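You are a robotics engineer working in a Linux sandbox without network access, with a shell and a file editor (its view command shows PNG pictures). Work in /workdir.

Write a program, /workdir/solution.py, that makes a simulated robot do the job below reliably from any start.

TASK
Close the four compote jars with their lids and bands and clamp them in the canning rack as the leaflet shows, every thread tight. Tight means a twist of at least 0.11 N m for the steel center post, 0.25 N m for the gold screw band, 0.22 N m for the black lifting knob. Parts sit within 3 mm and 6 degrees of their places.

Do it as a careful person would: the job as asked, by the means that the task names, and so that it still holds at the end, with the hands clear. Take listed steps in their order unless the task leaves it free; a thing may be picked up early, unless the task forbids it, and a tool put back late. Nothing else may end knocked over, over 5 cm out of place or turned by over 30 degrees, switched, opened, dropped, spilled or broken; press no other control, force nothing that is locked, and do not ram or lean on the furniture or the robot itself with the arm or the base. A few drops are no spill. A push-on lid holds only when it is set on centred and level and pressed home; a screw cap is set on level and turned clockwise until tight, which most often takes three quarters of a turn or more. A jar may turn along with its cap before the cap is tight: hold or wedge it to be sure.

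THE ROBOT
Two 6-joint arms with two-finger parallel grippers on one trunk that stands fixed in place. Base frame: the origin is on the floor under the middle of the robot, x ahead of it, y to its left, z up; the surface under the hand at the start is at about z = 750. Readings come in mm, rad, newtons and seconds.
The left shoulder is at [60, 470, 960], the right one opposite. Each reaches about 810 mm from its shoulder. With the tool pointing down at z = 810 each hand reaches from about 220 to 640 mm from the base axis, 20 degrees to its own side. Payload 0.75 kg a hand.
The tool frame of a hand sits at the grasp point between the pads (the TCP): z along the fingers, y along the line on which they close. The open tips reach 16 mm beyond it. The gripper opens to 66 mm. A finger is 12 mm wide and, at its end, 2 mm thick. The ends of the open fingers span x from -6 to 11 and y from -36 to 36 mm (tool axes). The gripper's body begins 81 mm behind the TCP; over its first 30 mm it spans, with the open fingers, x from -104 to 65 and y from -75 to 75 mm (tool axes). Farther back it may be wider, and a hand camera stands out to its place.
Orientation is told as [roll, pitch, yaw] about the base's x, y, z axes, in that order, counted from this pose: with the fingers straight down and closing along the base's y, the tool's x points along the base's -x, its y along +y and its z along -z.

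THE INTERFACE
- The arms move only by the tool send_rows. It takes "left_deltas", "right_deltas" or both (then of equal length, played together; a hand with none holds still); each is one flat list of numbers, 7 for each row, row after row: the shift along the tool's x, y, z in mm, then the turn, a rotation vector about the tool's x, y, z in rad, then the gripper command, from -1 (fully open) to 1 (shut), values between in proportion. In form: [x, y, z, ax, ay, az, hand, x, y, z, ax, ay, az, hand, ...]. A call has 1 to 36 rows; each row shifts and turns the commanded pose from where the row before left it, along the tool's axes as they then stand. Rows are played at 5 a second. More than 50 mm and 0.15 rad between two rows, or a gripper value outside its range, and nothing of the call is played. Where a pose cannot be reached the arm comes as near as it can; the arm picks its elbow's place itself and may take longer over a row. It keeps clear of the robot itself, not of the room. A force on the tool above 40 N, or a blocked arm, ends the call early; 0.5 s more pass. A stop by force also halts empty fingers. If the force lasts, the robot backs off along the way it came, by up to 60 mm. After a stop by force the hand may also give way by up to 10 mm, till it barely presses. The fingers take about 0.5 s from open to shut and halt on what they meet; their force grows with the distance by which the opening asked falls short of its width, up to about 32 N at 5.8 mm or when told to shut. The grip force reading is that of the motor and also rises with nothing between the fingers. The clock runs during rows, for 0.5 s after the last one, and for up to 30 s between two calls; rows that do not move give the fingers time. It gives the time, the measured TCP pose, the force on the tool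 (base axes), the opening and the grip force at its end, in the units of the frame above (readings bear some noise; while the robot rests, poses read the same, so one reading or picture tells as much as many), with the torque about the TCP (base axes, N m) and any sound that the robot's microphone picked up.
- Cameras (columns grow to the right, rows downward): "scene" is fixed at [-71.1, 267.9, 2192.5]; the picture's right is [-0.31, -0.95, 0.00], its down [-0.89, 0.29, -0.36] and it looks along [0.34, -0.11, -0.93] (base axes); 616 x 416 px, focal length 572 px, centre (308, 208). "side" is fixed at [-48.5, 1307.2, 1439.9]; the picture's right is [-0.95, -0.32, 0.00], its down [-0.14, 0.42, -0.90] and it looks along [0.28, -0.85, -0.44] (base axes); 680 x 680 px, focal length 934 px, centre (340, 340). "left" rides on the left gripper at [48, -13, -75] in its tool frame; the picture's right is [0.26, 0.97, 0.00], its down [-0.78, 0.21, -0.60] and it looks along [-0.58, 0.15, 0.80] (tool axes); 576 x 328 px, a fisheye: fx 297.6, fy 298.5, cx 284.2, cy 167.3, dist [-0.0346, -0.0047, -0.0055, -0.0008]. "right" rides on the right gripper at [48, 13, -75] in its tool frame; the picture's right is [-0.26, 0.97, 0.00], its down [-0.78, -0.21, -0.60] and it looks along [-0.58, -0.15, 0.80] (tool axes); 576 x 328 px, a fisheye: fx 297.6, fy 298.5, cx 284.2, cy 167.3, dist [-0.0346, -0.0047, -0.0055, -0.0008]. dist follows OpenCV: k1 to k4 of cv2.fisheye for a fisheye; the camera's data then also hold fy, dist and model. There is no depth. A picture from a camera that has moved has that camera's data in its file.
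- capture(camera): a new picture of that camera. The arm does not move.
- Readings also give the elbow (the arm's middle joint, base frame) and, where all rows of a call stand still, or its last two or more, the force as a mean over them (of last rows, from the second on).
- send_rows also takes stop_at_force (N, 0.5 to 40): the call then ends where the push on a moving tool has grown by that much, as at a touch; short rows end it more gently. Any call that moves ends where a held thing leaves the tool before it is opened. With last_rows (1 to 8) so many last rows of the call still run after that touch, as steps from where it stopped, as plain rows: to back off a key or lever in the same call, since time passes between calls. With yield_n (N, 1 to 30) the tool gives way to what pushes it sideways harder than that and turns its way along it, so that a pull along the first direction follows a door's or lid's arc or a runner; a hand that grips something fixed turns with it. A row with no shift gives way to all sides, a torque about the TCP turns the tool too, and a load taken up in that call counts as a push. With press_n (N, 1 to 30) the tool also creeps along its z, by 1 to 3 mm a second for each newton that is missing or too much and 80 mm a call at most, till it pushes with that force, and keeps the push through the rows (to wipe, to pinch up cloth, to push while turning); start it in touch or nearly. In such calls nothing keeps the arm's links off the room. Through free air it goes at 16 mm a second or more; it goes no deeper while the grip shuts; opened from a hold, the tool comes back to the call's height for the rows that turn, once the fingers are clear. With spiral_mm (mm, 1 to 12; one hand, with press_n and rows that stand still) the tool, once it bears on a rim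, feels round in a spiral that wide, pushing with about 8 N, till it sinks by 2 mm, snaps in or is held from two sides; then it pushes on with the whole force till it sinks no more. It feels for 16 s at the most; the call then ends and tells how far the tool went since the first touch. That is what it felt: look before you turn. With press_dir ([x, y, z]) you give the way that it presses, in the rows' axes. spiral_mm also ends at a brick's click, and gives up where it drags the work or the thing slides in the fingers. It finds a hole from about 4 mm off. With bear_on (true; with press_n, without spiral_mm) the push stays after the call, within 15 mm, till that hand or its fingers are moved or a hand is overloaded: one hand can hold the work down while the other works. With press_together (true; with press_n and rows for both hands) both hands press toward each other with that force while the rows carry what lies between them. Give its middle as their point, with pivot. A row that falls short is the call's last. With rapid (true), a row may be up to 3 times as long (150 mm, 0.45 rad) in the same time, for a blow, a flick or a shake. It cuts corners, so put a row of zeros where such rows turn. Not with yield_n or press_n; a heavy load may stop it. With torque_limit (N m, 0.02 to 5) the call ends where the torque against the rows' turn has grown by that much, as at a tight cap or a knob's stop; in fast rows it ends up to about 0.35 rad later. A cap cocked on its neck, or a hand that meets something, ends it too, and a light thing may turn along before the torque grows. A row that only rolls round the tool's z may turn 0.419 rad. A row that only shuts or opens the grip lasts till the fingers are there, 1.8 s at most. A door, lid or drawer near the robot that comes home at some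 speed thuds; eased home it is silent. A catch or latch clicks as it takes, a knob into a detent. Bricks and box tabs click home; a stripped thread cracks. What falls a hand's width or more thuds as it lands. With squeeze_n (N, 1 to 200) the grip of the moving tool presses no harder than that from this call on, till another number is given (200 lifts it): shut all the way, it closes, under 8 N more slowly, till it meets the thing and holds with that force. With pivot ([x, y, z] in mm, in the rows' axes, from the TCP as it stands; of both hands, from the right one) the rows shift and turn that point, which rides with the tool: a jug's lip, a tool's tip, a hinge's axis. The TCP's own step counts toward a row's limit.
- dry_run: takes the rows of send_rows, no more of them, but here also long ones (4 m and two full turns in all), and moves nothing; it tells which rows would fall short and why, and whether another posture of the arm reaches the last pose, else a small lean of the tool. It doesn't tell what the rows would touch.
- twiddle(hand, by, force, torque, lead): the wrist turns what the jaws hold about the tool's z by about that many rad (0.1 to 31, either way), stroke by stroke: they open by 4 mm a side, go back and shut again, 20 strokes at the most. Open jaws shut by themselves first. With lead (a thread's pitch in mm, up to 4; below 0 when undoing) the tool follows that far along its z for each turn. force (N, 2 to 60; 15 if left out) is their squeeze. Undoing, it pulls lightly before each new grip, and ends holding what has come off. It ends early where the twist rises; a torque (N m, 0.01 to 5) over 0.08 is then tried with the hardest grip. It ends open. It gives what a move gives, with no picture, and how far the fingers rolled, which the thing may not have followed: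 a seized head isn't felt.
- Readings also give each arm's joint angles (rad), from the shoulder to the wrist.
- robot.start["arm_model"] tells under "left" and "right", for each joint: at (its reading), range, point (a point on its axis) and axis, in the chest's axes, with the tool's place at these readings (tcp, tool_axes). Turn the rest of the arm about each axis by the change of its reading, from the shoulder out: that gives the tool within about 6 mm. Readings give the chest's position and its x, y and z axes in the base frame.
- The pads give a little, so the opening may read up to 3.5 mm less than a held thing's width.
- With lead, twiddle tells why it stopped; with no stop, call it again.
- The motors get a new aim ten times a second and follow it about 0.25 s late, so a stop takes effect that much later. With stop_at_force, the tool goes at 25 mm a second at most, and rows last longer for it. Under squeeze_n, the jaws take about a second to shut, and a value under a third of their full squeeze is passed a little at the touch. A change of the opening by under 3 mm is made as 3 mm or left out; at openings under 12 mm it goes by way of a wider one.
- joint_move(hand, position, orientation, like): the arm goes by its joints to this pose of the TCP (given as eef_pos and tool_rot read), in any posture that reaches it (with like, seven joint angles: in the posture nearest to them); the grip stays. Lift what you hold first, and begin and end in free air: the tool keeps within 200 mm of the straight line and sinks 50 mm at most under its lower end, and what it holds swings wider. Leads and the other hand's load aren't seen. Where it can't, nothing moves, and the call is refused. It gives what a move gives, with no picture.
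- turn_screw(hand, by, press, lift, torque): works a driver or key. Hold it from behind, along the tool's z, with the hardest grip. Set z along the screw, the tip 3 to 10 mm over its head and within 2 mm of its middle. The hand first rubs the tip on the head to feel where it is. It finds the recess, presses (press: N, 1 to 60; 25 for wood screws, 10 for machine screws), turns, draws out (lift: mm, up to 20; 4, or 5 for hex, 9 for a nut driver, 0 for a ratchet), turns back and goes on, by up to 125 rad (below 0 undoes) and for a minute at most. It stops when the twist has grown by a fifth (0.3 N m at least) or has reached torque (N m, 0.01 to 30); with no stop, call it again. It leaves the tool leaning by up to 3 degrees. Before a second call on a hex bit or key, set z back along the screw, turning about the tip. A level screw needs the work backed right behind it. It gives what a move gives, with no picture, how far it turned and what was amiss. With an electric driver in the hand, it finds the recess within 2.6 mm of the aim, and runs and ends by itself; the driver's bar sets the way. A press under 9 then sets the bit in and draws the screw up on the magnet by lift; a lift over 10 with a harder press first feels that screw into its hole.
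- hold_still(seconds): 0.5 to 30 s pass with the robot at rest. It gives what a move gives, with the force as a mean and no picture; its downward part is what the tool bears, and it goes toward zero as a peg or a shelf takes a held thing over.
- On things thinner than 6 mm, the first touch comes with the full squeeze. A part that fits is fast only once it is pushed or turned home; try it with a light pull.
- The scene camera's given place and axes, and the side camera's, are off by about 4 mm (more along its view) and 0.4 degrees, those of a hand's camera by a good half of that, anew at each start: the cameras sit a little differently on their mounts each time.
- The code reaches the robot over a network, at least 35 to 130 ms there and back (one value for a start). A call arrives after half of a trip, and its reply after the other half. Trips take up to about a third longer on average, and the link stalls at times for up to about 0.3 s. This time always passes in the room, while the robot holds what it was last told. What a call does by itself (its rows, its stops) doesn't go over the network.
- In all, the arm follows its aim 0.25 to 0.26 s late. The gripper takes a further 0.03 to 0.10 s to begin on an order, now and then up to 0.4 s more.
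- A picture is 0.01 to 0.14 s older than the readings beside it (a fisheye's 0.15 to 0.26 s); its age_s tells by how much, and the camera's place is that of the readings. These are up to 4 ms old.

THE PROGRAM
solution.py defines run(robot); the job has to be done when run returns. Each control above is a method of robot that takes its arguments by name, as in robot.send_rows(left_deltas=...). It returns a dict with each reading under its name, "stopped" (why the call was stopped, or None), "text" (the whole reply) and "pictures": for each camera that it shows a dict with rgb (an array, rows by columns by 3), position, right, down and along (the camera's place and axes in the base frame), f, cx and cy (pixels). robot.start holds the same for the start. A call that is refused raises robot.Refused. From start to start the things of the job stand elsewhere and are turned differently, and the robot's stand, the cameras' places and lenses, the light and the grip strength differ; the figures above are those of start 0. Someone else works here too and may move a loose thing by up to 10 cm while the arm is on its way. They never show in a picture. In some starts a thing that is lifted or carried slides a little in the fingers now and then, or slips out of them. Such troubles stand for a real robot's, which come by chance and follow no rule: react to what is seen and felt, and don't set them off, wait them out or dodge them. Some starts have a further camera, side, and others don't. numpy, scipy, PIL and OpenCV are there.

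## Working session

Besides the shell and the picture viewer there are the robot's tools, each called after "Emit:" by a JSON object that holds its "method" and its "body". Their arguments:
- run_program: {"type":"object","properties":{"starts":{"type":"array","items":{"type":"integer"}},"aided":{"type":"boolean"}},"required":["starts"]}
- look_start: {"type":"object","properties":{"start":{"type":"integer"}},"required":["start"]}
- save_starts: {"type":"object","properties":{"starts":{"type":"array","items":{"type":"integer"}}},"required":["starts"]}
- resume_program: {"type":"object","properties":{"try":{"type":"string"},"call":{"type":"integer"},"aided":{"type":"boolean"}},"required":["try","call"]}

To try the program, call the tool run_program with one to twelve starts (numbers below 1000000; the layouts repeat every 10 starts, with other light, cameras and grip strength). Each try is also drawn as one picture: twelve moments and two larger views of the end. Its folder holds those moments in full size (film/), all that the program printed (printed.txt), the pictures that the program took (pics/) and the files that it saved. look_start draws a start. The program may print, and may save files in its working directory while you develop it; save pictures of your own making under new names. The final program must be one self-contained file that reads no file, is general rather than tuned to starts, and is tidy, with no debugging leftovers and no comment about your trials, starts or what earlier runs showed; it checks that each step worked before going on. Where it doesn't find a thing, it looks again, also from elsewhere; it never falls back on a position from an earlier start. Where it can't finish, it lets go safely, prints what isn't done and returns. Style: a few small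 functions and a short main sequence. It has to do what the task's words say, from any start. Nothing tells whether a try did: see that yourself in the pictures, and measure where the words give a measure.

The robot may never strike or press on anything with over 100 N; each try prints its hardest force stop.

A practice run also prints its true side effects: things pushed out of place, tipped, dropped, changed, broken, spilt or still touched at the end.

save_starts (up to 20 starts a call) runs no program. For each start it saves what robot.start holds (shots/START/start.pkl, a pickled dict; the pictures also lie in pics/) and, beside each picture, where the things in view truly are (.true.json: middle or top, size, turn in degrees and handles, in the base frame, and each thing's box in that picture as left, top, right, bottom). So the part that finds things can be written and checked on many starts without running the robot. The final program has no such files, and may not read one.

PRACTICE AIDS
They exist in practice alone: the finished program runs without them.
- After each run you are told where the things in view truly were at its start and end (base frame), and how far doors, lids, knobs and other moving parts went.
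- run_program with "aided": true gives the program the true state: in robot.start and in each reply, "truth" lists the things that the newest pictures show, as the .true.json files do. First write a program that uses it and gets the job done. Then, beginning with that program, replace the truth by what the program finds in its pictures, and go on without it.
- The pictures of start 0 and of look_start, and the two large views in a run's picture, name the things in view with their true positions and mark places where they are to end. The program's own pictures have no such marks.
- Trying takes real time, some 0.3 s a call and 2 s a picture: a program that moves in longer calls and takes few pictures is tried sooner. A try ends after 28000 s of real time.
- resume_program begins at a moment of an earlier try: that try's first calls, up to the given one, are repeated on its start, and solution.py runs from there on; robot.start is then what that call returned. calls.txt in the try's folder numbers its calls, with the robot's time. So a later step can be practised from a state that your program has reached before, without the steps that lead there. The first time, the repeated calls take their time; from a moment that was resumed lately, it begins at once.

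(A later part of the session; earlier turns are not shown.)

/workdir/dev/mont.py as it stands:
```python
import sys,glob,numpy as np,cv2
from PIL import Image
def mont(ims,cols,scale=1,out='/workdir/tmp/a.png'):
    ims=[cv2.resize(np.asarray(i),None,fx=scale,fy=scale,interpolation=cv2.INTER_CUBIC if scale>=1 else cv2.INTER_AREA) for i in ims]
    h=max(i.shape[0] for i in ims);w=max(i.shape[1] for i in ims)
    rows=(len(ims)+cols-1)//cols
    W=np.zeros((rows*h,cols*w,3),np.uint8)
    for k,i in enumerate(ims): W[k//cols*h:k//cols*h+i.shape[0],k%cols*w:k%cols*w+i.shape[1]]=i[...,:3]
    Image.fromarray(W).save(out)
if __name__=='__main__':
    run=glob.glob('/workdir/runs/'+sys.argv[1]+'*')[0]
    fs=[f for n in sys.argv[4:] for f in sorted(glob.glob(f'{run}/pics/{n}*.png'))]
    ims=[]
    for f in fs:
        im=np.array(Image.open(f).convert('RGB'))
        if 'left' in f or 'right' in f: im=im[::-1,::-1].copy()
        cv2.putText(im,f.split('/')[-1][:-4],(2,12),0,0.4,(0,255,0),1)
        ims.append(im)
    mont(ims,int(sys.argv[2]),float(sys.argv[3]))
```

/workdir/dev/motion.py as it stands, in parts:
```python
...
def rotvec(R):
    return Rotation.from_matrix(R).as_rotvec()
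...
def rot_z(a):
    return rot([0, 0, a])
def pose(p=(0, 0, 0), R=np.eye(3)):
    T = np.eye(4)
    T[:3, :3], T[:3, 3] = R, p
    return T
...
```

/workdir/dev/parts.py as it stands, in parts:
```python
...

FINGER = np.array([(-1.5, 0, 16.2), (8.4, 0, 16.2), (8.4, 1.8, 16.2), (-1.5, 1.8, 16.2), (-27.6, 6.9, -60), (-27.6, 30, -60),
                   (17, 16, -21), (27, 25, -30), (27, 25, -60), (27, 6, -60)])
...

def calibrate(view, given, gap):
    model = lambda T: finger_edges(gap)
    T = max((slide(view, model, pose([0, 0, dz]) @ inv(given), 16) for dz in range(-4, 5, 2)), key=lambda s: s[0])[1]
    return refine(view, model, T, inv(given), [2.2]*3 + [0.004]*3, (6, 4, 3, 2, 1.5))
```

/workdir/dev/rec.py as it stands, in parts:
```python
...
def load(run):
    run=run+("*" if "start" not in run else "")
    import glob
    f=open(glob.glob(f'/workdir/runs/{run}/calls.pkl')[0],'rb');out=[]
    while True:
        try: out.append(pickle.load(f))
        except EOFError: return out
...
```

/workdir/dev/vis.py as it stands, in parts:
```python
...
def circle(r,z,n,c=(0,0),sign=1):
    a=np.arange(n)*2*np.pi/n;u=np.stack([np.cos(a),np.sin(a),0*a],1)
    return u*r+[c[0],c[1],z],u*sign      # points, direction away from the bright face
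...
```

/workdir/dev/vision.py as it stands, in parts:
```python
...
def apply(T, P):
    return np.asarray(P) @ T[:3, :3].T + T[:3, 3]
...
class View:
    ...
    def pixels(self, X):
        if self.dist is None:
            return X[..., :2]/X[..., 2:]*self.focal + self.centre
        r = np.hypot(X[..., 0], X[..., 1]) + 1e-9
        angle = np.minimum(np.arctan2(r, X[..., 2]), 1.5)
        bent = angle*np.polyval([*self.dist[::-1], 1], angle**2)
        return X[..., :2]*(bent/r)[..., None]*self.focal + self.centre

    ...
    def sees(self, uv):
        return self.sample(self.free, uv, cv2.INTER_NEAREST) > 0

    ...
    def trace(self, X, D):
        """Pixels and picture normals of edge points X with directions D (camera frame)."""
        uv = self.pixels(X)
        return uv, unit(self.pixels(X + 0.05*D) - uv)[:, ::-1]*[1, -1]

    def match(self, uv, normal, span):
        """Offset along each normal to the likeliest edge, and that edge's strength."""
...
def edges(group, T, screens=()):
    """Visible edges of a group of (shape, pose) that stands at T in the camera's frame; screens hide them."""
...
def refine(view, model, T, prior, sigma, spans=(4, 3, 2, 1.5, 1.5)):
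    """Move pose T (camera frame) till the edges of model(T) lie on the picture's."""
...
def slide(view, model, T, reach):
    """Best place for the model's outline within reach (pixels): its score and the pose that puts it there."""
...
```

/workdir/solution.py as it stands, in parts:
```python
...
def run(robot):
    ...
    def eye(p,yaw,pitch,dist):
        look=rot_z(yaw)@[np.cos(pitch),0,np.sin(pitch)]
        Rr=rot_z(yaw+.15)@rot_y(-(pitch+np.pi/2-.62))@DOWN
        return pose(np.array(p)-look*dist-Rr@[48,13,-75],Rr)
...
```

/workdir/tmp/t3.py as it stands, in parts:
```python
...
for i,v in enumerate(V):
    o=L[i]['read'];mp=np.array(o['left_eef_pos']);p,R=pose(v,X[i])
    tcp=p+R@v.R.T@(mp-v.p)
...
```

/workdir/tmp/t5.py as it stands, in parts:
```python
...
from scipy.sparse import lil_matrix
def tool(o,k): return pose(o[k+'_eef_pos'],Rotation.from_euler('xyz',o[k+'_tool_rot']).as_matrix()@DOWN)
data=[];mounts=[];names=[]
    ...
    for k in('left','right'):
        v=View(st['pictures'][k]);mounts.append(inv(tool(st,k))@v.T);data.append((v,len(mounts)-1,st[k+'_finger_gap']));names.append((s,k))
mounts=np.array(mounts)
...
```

View /workdir/tmp/a.png

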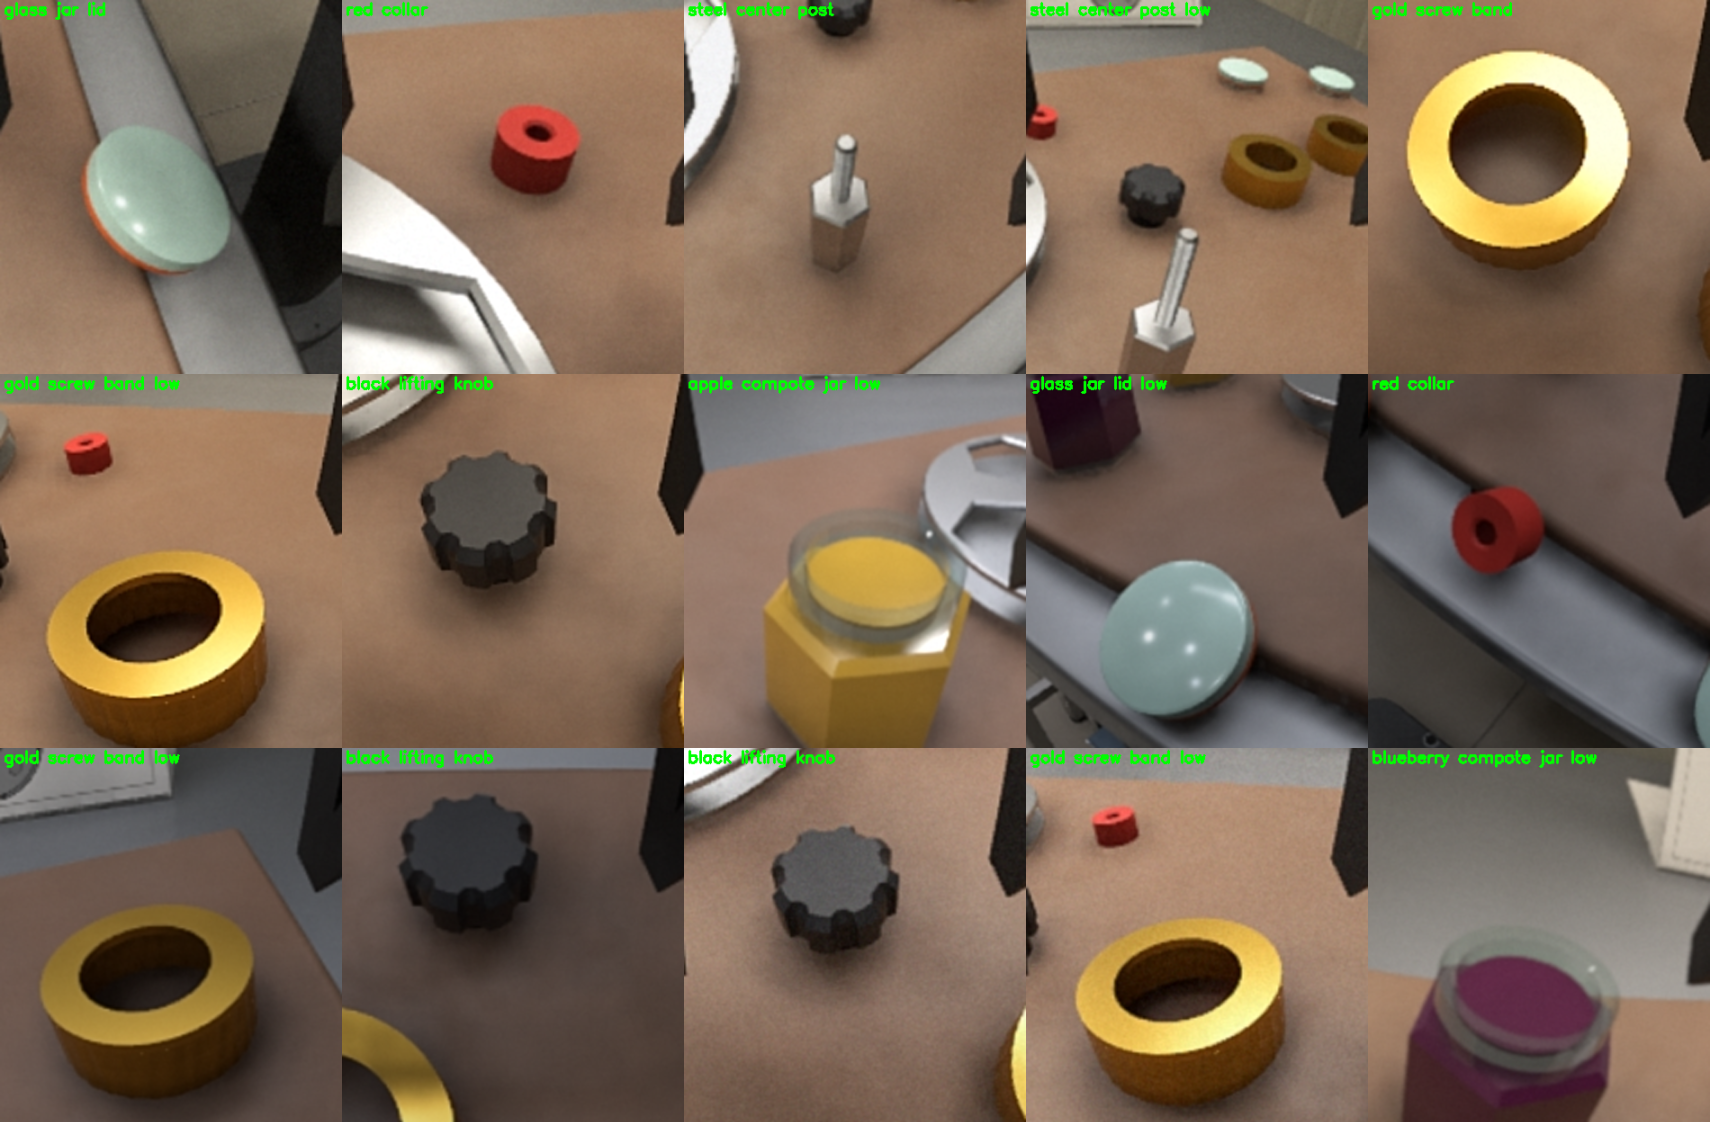

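```bash
cd /workdir; python3 - <<'E'
s=open('dev/parts.py').read()
a=s.index('FINGER =');b=s.index('def calibrate')
s=s[:a]+'''FINGER = np.array([(-1.5, 0, 16.2), (8.4, 0, 16.2), (8.4, 1.8, 16.2), (17, 16, -21), (24, 26, -36), (24, 26, -60),
                   (-27.6, 30, -60), (-27.6, 6.9, -60)])

def mask_fingers(view, mount, gap):
    for side in (1, -1):
        P = (FINGER + [0, gap/2, 0])*[1, side, 1]
        outline = view.pixels(apply(inv(mount), np.linspace(P, np.roll(P, -1, 0), 9, axis=1).reshape(-1, 3)))
        cv2.fillPoly(view.free, [np.round(outline).astype(np.int32)], 0)
    view.free = cv2.erode(view.free, np.ones((7, 7), np.uint8))

'''+s[b:]
open('dev/parts.py','w').write(s)
E
cat > dev/off.py <<'E'
"""offline helpers"""
from parts import *; from rec import *; from mont import mont
def toolpose(o,s): return pose(o[s+'_eef_pos'],Rotation.from_euler('xyz',o[s+'_tool_rot']).as_matrix()@DOWN)
def shots(run):
    c=load(run);st=c[0][2];M={};last=st;truth=st.get('truth')
    for s in('left','right'):
        v=View(st['pictures'][s]);f=calibrate(v,inv(toolpose(st,s))@v.T,st[s+'_finger_gap']);M[s]=inv(f.T)
    out=[]
    for i,(n,k,o,e) in enumerate(c):
        if 'left_eef_pos' in o: last=o
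        if n=='capture' and k['camera'] in M:
            s=k['camera'];v=View(o['pictures'][s]);v.gap=last[s+'_finger_gap'];mask_fingers(v,M[s],v.gap)
            v.mount=M[s];v.tool=toolpose(last,s);v.T=v.tool@M[s];v.side=s;v.tag=e.get('tag');v.truth=o.get('truth');v.i=i;v.run=run;v.extra=e
            out.append(v)
    return out
def draw(v,pts=(),scale=2,gamma=.7,crop=None,text=''):
    im=cv2.resize((255*(v.rgb/255.)**gamma).astype(np.uint8),None,fx=scale,fy=scale,interpolation=cv2.INTER_CUBIC)
    for uv,col in pts:
        for q in uv: cv2.circle(im,tuple(np.round((q+.5)*scale-.5).astype(int)),1,col,-1)
    if crop is not None:
        c=np.clip(np.round(crop[0]),crop[1],v.size-crop[1]).astype(int);h=crop[1]
        im=im[(c[1]-h)*scale:(c[1]+h)*scale,(c[0]-h)*scale:(c[0]+h)*scale]
    if v.dist is not None: im=im[::-1,::-1].copy()
    cv2.putText(im,text,(3,14),0,.5,(0,255,255),1)
    return im
E
cat > tmp/t7.py <<'E'
import sys; sys.path.insert(0,'/workdir/dev')
from off import *
ims=[]
for v in shots('007'):
    if v.tag in('own','jar held','post held','collar held','plate held','plate before') :
        cs,_=cv2.findContours(v.free,cv2.RETR_LIST,cv2.CHAIN_APPROX_NONE)
        ims.append(draw(v,[(c[::3,0],(0,255,0)) for c in cs],1,.6))
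mont(ims[:1]+ims[2:5:2]+ims[5:],3,.9)
E
python3 tmp/t7.py && echo ok
```

```text
ok
```

View /workdir/tmp/a.png

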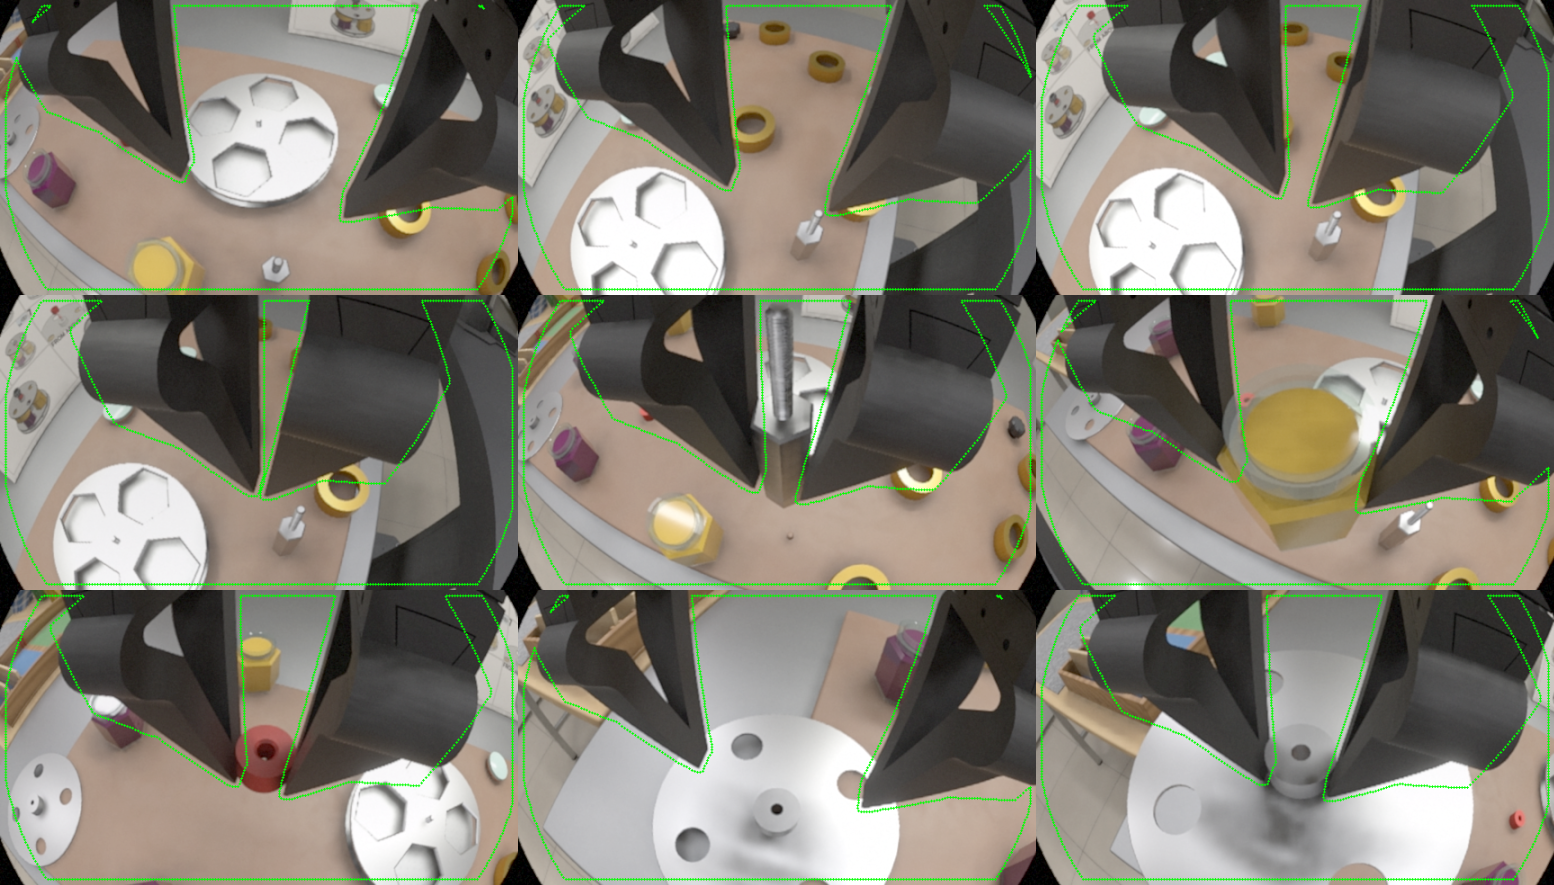

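```bash
cd /workdir; cat > tmp/t8.py <<'E'
import sys; sys.path.insert(0,'/workdir/dev')
from off import *
import pickle,os
from scipy.optimize import least_squares
def ring(r,n,turn=0): return [(r*np.cos(turn+k*2*np.pi/n),r*np.sin(turn+k*2*np.pi/n)) for k in range(n)]
SH={
'jar':(lambda g:[Solid([(0,g[0]),(25,g[0]),(25,g[1]),(g[2],g[3]),(0,g[3])],6),Solid([(g[4],g[5]-5),(g[4],g[5]),(0,g[5])]),],[3,46,22,49,17.5,55],62),
'lid':(lambda g:[Solid([(0,g[0]),(22,g[0]),(22,g[1]),(0,14)])],[7,12],14),
'band':(lambda g:[Solid([(0,0),(27,0),(27,g[0]),(g[1],g[0]),(g[1],g[0]-2)])],[21,17],21),
'plate':(lambda g:[Solid([(0,0),(78,0),(78,g[0]),(0,g[0])]),Solid([(0,g[0]),(g[1],g[0]),(g[1],g[5]),(g[2],g[5]),(g[2],10)])]+[Solid([(g[3]+1,g[0]),(g[3],g[0]),(g[3],0)],0,a) for a in ring(g[4],4,np.pi/4)],[3,14,3.5,10,53,15],15),
'collar':(lambda g:[Solid([(0,0),(11,0),(11,g[0]),(g[1],g[0]),(g[1],5)])],[13,3.5],13),
'post':(lambda g:[Solid([(0,0),(9,0),(9,g[0]),(0,g[0])],6),Solid([(g[1],g[0]),(g[1],g[2]),(0,g[2])])],[60,3,96],96),
'knob':(lambda g:[Solid([(0,g[0]),(g[3],g[0]),(g[3],g[1]),(g[2],25),(0,25)])],[13,23,14,16],25),
}
def kind(name):
    for k in('lid','band','plate','collar','post','knob','jar'):
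        if k in name: return k
if __name__=='__main__':
  if not os.path.exists('tmp/views.pkl'):
    V=[v for r in('006_start1','006_start11','006_start14') for v in shots(r)]
    for v in V: v.tone=v.slope=None
    pickle.dump(V,open('tmp/views.pkl','wb'))
  V=pickle.load(open('tmp/views.pkl','rb'))
  K=sys.argv[1];make,g,H=SH[K];g=np.array(g,float);g0=g.copy()
  items=[]
  for v in V:
    if kind(v.tag)!=K: continue
    v.tone=cv2.GaussianBlur(np.sqrt(v.rgb+np.float32(8))*20,(0,0),.8);v.slope=[cv2.Sobel(v.tone,cv2.CV_32F,*d,scale=1/8) for d in((1,0),(0,1))]
    t=min((t for t in v.truth if kind(t['name'])==K),key=lambda t:np.linalg.norm(np.array(t['centre'])-apply(v.tool,[0,0,60])))
    if t['tilt']>3: continue
    W=pose(np.array(t['centre'])-[0,0,H/2],rot_z(np.radians(t['yaw'])));T0=inv(v.T)@W
    model=lambda T:edges([(make(g),np.eye(4))],T)
    s,T=max((slide(v,model,pose(T0[:3,3]*k,T0[:3,:3])@pose(R=rot_z(a)),45) for k in(.94,1,1.06) for a in ((0,np.pi/6) if K in('jar','post') else (0,np.pi/4) if K=='plate' else (0,))),key=lambda s:s[0])
    f=refine(v,model,T,T,[6,6,6,.04,.04,.1],(5,4,3,2,1.5,1.5));items.append([v,f.T,W,T,s])
  for it in range(4):
    obs=[]
    for m in items:
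        v=m[0];f=refine(v,lambda T:edges([(make(g),np.eye(4))],T),m[1],m[3],[6,6,6,.04,.04,.1],(2.5,2,1.5));m[1]=f.T;m[5:]=[f]
    # dimension step by coordinate search on the summed squared misses after refit
    for j in range(len(g)):
        c=[]
        ds=np.array([-1,-.5,0,.5,1])*(1.5 if it<2 else .6)
        for d in ds:
            gg=g.copy();gg[j]+=d;tot=0
            for m in items[:14]:
                v=m[0];model=lambda T:edges([(make(gg),np.eye(4))],T)
                f=refine(v,model,m[1],m[3],[6,6,6,.04,.04,.1],(2.5,1.5))
                P,D=model(f.T);uv,n=v.trace(apply(f.T,P),D@f.T[:3,:3].T);k=v.sees(uv)
                if k.sum()>8: miss,w=v.match(uv[k],n[k],3);tot+=np.mean(w/(1+(miss/.6)**2))
            c.append(tot)
        c=np.array(c);w=np.exp((c-c.max())/(.01*c.max()));g[j]+=(w*ds).sum()/w.sum()
    print(K,g)
  ims=[]
  for v,T,W,_,s,f in items:
    d=inv(W)@v.T@T;print(v.run[-2:],v.i,v.side[0],round(s,2),round(f.share,2),f.count,'d',(v.T@T)[:3,3]-W[:3,3],np.degrees(rotvec((v.T@T)[:3,:3]@W[:3,:3].T)),'sp',f.spread[:3],np.degrees(f.spread[3:]))
    P,D=edges([(make(g),np.eye(4))],T);uv=v.pixels(apply(T,P))
    ims.append(draw(v,[(uv[v.sees(uv)],(0,255,0))],2 if K=='plate' else 3,.8,(uv.mean(0),150 if K=='plate' else 75),f'{v.i} {f.share:.2f}'))
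  mont(ims[::max(1,len(ims)//6)][:6],6,.48 if K=='plate' else .64,f'tmp/fit_{K}.png')
E
time python3 tmp/t8.py band; (python3 tmp/t8.py jar > tmp/o1 &  python3 tmp/t8.py lid >tmp/o2; wait); cat tmp/o1 tmp/o2
```

```text
band [20.26 17.  ]
band [20.23 17.  ]
band [20.25 16.7 ]
band [20.22 16.7 ]
t1 97 r 0.63 0.95 143 d [ 2.11 -4.05 -0.56] [-2.55 -1.35 -0.  ] sp [0.15 0.13 0.2 ] [0.36 0.35 5.73]
t1 99 r 0.55 0.92 139 d [ 2.88 -3.32  0.81] [-2.58 -1.48 -0.  ] sp [0.13 0.16 0.21] [0.34 0.43 5.73]
t1 101 r 0.64 0.93 140 d [ 2.37 -4.7  -0.64] [-2.55 -0.97 -0.  ] sp [0.15 0.12 0.2 ] [0.38 0.34 5.73]
t1 103 r 0.54 0.98 141 d [-3.34  1.79 -2.36] [-2.11 -0.41  0.  ] sp [0.21 0.15 0.18] [0.24 0.23 5.73]
t1 115 r 0.64 0.96 146 d [ 1.78 -3.71  0.14] [-2.52 -0.91 -0.  ] sp [0.12 0.15 0.2 ] [0.32 0.36 5.73]
t1 121 r 0.63 0.95 145 d [ 1.19 -3.31  0.44] [-2.2  -0.54 -0.  ] sp [0.16 0.11 0.21] [0.38 0.3  5.73]
11 97 r 0.62 0.92 141 d [ 2.39 -3.94 -0.53] [-2.59 -1.46 -0.  ] sp [0.18 0.15 0.24] [0.38 0.37 5.73]
11 99 r 0.52 0.93 141 d [ 3.08 -3.55 -0.37] [-2.59 -1.65  0.  ] sp [0.13 0.17 0.23] [0.36 0.43 5.73]
11 101 r 0.62 0.95 144 d [ 2.42 -3.96 -1.29] [-2.35 -1.    0.  ] sp [0.17 0.13 0.22] [0.38 0.35 5.73]
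11 103 r 0.55 0.97 153 d [-2.89  2.44 -2.85] [-1.99 -0.43  0.01] sp [0.22 0.16 0.19] [0.24 0.23 5.73]
11 115 r 0.63 0.95 145 d [ 1.79 -3.61 -0.31] [-2.32 -0.96 -0.  ] sp [0.14 0.17 0.24] [0.34 0.38 5.73]
11 121 r 0.61 0.92 140 d [ 1.5  -3.39  0.13] [-2.11 -0.63 -0.  ] sp [0.19 0.12 0.25] [0.4  0.32 5.73]
14 111 r 0.64 0.95 144 d [-0.64  0.44  0.83] [-0.87 -0.01  0.  ] sp [0.16 0.15 0.22] [0.39 0.34 5.73]
14 113 r 0.49 0.91 137 d [0.7  0.06 0.81] [-1.03  0.29 -0.  ] sp [0.17 0.15 0.24] [0.45 0.45 5.73]
14 115 r 0.64 0.95 144 d [-0.97 -1.14  0.83] [-0.93 -0.01  0.  ] sp [0.12 0.17 0.21] [0.33 0.39 5.73]
14 117 r 0.54 0.98 153 d [-0.45  1.61  0.17] [-2.34  0.    0.  ] sp [0.2  0.18 0.19] [0.23 0.23 5.73]
14 123 r 0.65 0.95 144 d [-0.47  0.53  0.49] [-0.54 -0.24 -0.  ] sp [0.17 0.12 0.22] [0.39 0.31 5.73]
14 129 r 0.65 0.94 144 d [-0.66  0.33  1.02] [-0.54 -0.08 -0.  ] sp [0.17 0.13 0.23] [0.41 0.31 5.73]
14 135 r 0.64 0.95 144 d [-0.41  0.43  0.88] [-0.74 -0.23  0.  ] sp [0.16 0.14 0.22] [0.37 0.34 5.73]
jar [ 3.61 45.47 22.16 48.51 17.5  55.01]
jar [ 4.31 45.46 22.15 48.57 17.5  55.01]
jar [ 4.41 45.46 22.17 48.48 17.69 54.93]
jar [ 4.53 45.49 22.16 48.47 17.71 54.94]
t1 11 l 0.3 0.63 147 d [ 1.46  6.55 -0.37] [ 2.31  0.01 -5.35] sp [0.23 0.23 0.36] [0.25 0.3  0.4 ]
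t1 27 l 0.31 0.54 139 d [ 3.59  6.06 -1.38] [ 2.43 -0.98 -5.84] sp [0.23 0.23 0.32] [0.27 0.3  0.3 ]
t1 39 l 0.31 0.68 160 d [-2.67  4.94 -0.33] [ 2.19  1.18 -5.75] sp [0.33 0.23 0.3 ] [0.3  0.34 0.39]
t1 51 l 0.3 0.6 140 d [ 0.67  4.87 -0.59] [ 2.63 -0.25 -4.3 ] sp [0.23 0.22 0.32] [0.26 0.32 0.38]
t1 53 l 0.37 0.66 155 d [ 0.04  5.8  -1.  ] [ 2.99 -0.11 -4.36] sp [0.2  0.21 0.25] [0.27 0.26 0.33]
t1 55 l 0.35 0.63 148 d [3.25 5.1  0.12] [ 3.13 -0.5  -4.16] sp [0.2  0.25 0.28] [0.33 0.25 0.35]
t1 57 l 0.32 0.73 111 d [-1.99  0.55 -3.3 ] [ 3.87  0.25 -4.68] sp [0.27 0.48 0.23] [0.36 0.34 0.55]
11 11 l 0.3 0.62 145 d [ 2.05  6.35 -1.3 ] [ 2.   -0.36 -5.36] sp [0.22 0.2  0.35] [0.23 0.3  0.35]
11 27 l 0.3 0.27 71 d [ 10.12   1.98 -13.  ] [-0.14 -1.43  1.82] sp [0.29 0.39 0.58] [0.49 0.38 0.56]
11 39 l 0.3 0.65 152 d [-2.39  5.52 -0.86] [ 2.51  1.04 -5.76] sp [0.32 0.22 0.3 ] [0.29 0.34 0.37]
11 51 l 0.32 0.57 133 d [ 1.03  4.61 -1.13] [ 2.64 -0.55 -4.12] sp [0.22 0.2  0.32] [0.25 0.3  0.38]
11 53 l 0.36 0.6 140 d [ 1.07  5.3  -1.78] [ 2.73 -0.41 -4.1 ] sp [0.19 0.21 0.27] [0.27 0.26 0.29]
11 55 l 0.35 0.54 126 d [ 2.59  5.5  -1.28] [ 3.2  -0.24 -4.25] sp [0.22 0.27 0.29] [0.35 0.27 0.41]
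11 57 l 0.31 0.69 104 d [-1.8   1.   -4.11] [ 4.    0.67 -4.35] sp [0.3  0.63 0.3 ] [0.45 0.37 0.64]
14 11 l 0.3 0.57 135 d [ 0.63 -8.84  1.85] [-2.11 -0.39  3.04] sp [0.19 0.26 0.39] [0.31 0.25 0.45]
14 13 l 0.34 0.6 141 d [ 1.36 -8.76  2.1 ] [-1.64 -1.08  2.83] sp [0.23 0.2  0.32] [0.29 0.26 0.48]
14 15 l 0.32 0.64 166 d [ 0.08 -8.54  1.71] [-2.07 -1.36  4.15] sp [0.14 0.24 0.27] [0.26 0.2  0.3 ]
14 17 l 0.37 0.79 138 d [ 0.96 -9.65  6.61] [-3.56 -0.43  3.43] sp [0.29 0.37 0.24] [0.33 0.26 0.34]
14 35 l 0.28 0.52 134 d [ 2.28 -9.77  0.99] [-3.47 -0.98  3.98] sp [0.25 0.19 0.37] [0.24 0.31 0.3 ]
14 37 l 0.31 0.51 133 d [ 2.66 -9.15  0.19] [-1.82 -1.4   4.27] sp [0.23 0.29 0.41] [0.34 0.29 0.34]
14 39 l 0.36 0.57 134 d [ 1.38 -8.7   0.56] [-1.89 -1.59  4.5 ] sp [0.24 0.24 0.32] [0.31 0.31 0.38]
14 41 l 0.34 0.78 160 d [ 1.95 -9.01  5.92] [-3.28 -0.54  3.94] sp [0.22 0.32 0.21] [0.27 0.21 0.25]
14 53 l 0.34 0.71 172 d [-18.79   9.58   3.39] [-0.9  -1.44 -2.05] sp [0.18 0.38 0.37] [0.3  0.25 0.32]
14 65 l 0.33 0.64 151 d [  0.45 -11.21   1.35] [-2.65 -1.53  4.31] sp [0.24 0.22 0.31] [0.26 0.32 0.4 ]
lid [ 7.12 11.97]
lid [ 7.13 11.97]
lid [ 7.15 11.96]
lid [ 7.14 11.95]
t1 33 r 0.11 0.08 5 d [ 7.37 25.4  -4.07] [ 0.23 -0.26  0.  ] sp [1.44 1.93 3.57] [2.03 2.05 5.73]
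t1 45 r 0.62 0.87 72 d [ 0.04 -3.36  0.46] [-2.46 -0.31 -0.  ] sp [0.21 0.23 0.4 ] [0.69 0.68 5.73]
t1 63 r 0.57 0.85 71 d [-0.52 -2.93  1.1 ] [-2.74  0.2   0.  ] sp [0.21 0.29 0.46] [0.68 0.69 5.73]
11 33 r 0.61 0.8 67 d [ 2.19 -3.49  0.23] [-2.   -1.04 -0.  ] sp [0.25 0.29 0.49] [0.69 0.69 5.73]
11 45 r 0.59 0.83 70 d [ 0.26 -3.15 -0.37] [-2.48 -0.56 -0.  ] sp [0.23 0.26 0.44] [0.66 0.65 5.73]
11 63 r 0.57 0.82 69 d [-0.16 -2.59  0.53] [-2.65  0.1   0.  ] sp [0.25 0.34 0.54] [0.72 0.72 5.73]
14 47 r 0.61 0.85 71 d [-1.12  0.22  1.38] [-0.68 -0.26  0.  ] sp [0.15 0.32 0.45] [0.67 0.68 5.73]
14 59 r 0.6 0.86 72 d [-0.72  0.97  1.55] [-0.33 -0.02 -0.  ] sp [0.34 0.13 0.47] [0.71 0.69 5.73]
real	0m6.977s
user	0m6.620s
sys	0m0.558s
```

```bash
cd /workdir; (python3 tmp/t8.py plate > tmp/o1 &  (python3 tmp/t8.py post; python3 tmp/t8.py collar;python3 tmp/t8.py knob) >tmp/o2; wait); cat tmp/o1 tmp/o2; python3 - <<'E'
import sys; sys.path.insert(0,'dev')
from mont import *
mont([np.array(Image.open(f'tmp/fit_{k}.png')) for k in ('band','jar','lid','plate','post','knob')],1,1)
E
```

```text
plate [ 2.64 13.25  2.82 10.75 53.34 14.83]
plate [ 3.   13.25  2.86 10.75 53.34 14.86]
plate [ 2.96 13.03  3.09 10.75 53.34 14.93]
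plate [ 2.96 13.04  3.08 10.75 53.34 14.93]
t1 69 l 0.29 0.93 172 d [-0.81  0.68 -0.87] [ 2.56  1.08 -5.28] sp [0.07 0.06 0.12] [0.14 0.13 0.1 ]
t1 71 l 0.28 0.87 183 d [-2.05  0.92 -1.21] [ 2.62  1.11 -5.23] sp [0.06 0.08 0.12] [0.11 0.13 0.09]
t1 73 l 0.32 0.95 161 d [-0.02  1.89 -0.45] [ 2.74  0.77 -5.13] sp [0.07 0.08 0.14] [0.14 0.12 0.12]
11 69 l 0.28 0.9 160 d [-0.74  0.38 -1.95] [ 2.52  1.14 -5.14] sp [0.08 0.06 0.13] [0.14 0.14 0.09]
11 71 l 0.28 0.86 177 d [-2.    0.54 -1.69] [ 2.63  1.16 -5.23] sp [0.06 0.07 0.11] [0.11 0.12 0.08]
11 73 l 0.32 0.93 155 d [-0.06  1.75 -1.03] [ 2.72  0.83 -5.11] sp [0.07 0.08 0.14] [0.14 0.13 0.11]
14 77 l 0.29 0.96 200 d [ 3.37 -2.51 -0.2 ] [-1.59 -2.2   4.08] sp [0.05 0.07 0.12] [0.12 0.14 0.08]
14 79 l 0.31 0.88 190 d [ 3.1  -3.44 -0.44] [-1.46 -2.01  4.04] sp [0.08 0.06 0.13] [0.14 0.12 0.08]
14 81 l 0.33 0.84 154 d [ 1.91 -2.99 -0.44] [-1.38 -2.26  4.1 ] sp [0.08 0.07 0.13] [0.14 0.14 0.1 ]
14 83 l 0.23 0.9 190 d [ 3.31 -2.23  4.74] [-3.2  -1.66  3.61] sp [0.06 0.11 0.1 ] [0.1  0.11 0.11]
post [59.82  3.   95.99]
post [59.67  3.   95.96]
post [59.65  2.99 95.89]
post [59.58  2.97 95.79]
t1 85 l 0.33 0.66 99 d [ 6.38  7.57 -1.69] [ 1.73 -2.31 25.25] sp [0.46 0.19 1.79] [0.17 0.43 1.04]
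t1 87 l 0.33 0.69 103 d [ 7.65  7.67 -1.64] [ 1.83 -2.17 26.25] sp [0.31 0.35 1.59] [0.34 0.26 1.1 ]
t1 89 l 0.41 0.68 101 d [7.16 4.8  3.92] [ 1.34 -1.38 25.55] sp [0.12 0.41 1.5 ] [0.36 0.14 0.92]
t1 91 l 0.34 0.36 30 d [  6.71  -3.44 -11.91] [ 0.02 -0.44 26.45] sp [2.26 0.82 1.91] [0.63 1.59 2.51]
11 85 l 0.38 0.66 99 d [ 6.72  7.37 -2.55] [ 1.91 -2.19 25.67] sp [0.44 0.22 1.54] [0.21 0.47 0.91]
11 87 l 0.32 0.58 87 d [ 6.42  7.47 -2.  ] [ 1.7  -1.95 24.61] sp [0.33 0.3  1.51] [0.31 0.3  1.1 ]
11 89 l 0.38 0.58 73 d [7.76 6.04 0.69] [ 1.67 -1.53 26.7 ] sp [0.23 0.48 1.86] [0.38 0.19 1.93]
11 91 l 0.32 0.35 29 d [  6.05  -2.62 -11.02] [ 0.57 -0.72 25.55] sp [2.44 0.9  1.88] [0.63 1.67 1.82]
14 99 r 0.36 0.65 81 d [-0.12 -1.76  0.78] [-0.67 -0.31 35.89] sp [0.29 0.46 1.61] [0.42 0.2  2.41]
14 101 r 0.38 0.71 90 d [ 1.22 -0.39  0.01] [-0.73 -0.37 33.92] sp [0.38 0.31 1.47] [0.23 0.36 1.6 ]
14 103 r 0.32 0.61 92 d [ 1.79 -3.37  1.34] [-0.24 -0.1  34.21] sp [0.44 0.18 1.74] [0.16 0.42 1.04]
14 105 r 0.35 0.37 35 d [  7.78   7.2  -11.72] [ 0.37  0.09 32.01] sp [0.53 1.19 1.39] [1.09 0.46 2.39]
collar [13.    3.31]
collar [13.    3.62]
collar [13.02  3.67]
collar [13.03  3.68]
t1 79 l 0.51 0.86 55 d [-0.78 -1.68 -3.97] [ 2.17 -2.26  0.  ] sp [0.64 0.32 0.57] [0.77 0.74 5.73]
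11 79 l 0.49 0.84 54 d [ 0.23 -2.61 -4.76] [ 1.83 -2.46  0.  ] sp [0.63 0.28 0.56] [0.77 0.78 5.73]
knob [12.35 24.5  14.17 16.  ]
knob [12.49 25.25 13.79 16.75]
knob [12.88 25.29 13.79 16.86]
knob [12.97 25.36 13.79 16.86]
t1 127 r 0.27 0.48 32 d [ 2.44 -3.25 -5.45] [-1.07 -1.14 -0.  ] sp [0.54 0.49 0.56] [1.11 1.15 5.73]
11 127 r 0.29 0.47 32 d [ 2.95 -2.73 -6.22] [-0.67 -1.47 -0.  ] sp [0.56 0.5  0.67] [1.11 1.21 5.73]
14 141 r 0.27 0.47 32 d [-0.15  0.95 -3.94] [-0.55 -0.44 -0.  ] sp [0.59 0.45 0.59] [1.24 1.08 5.73]
```

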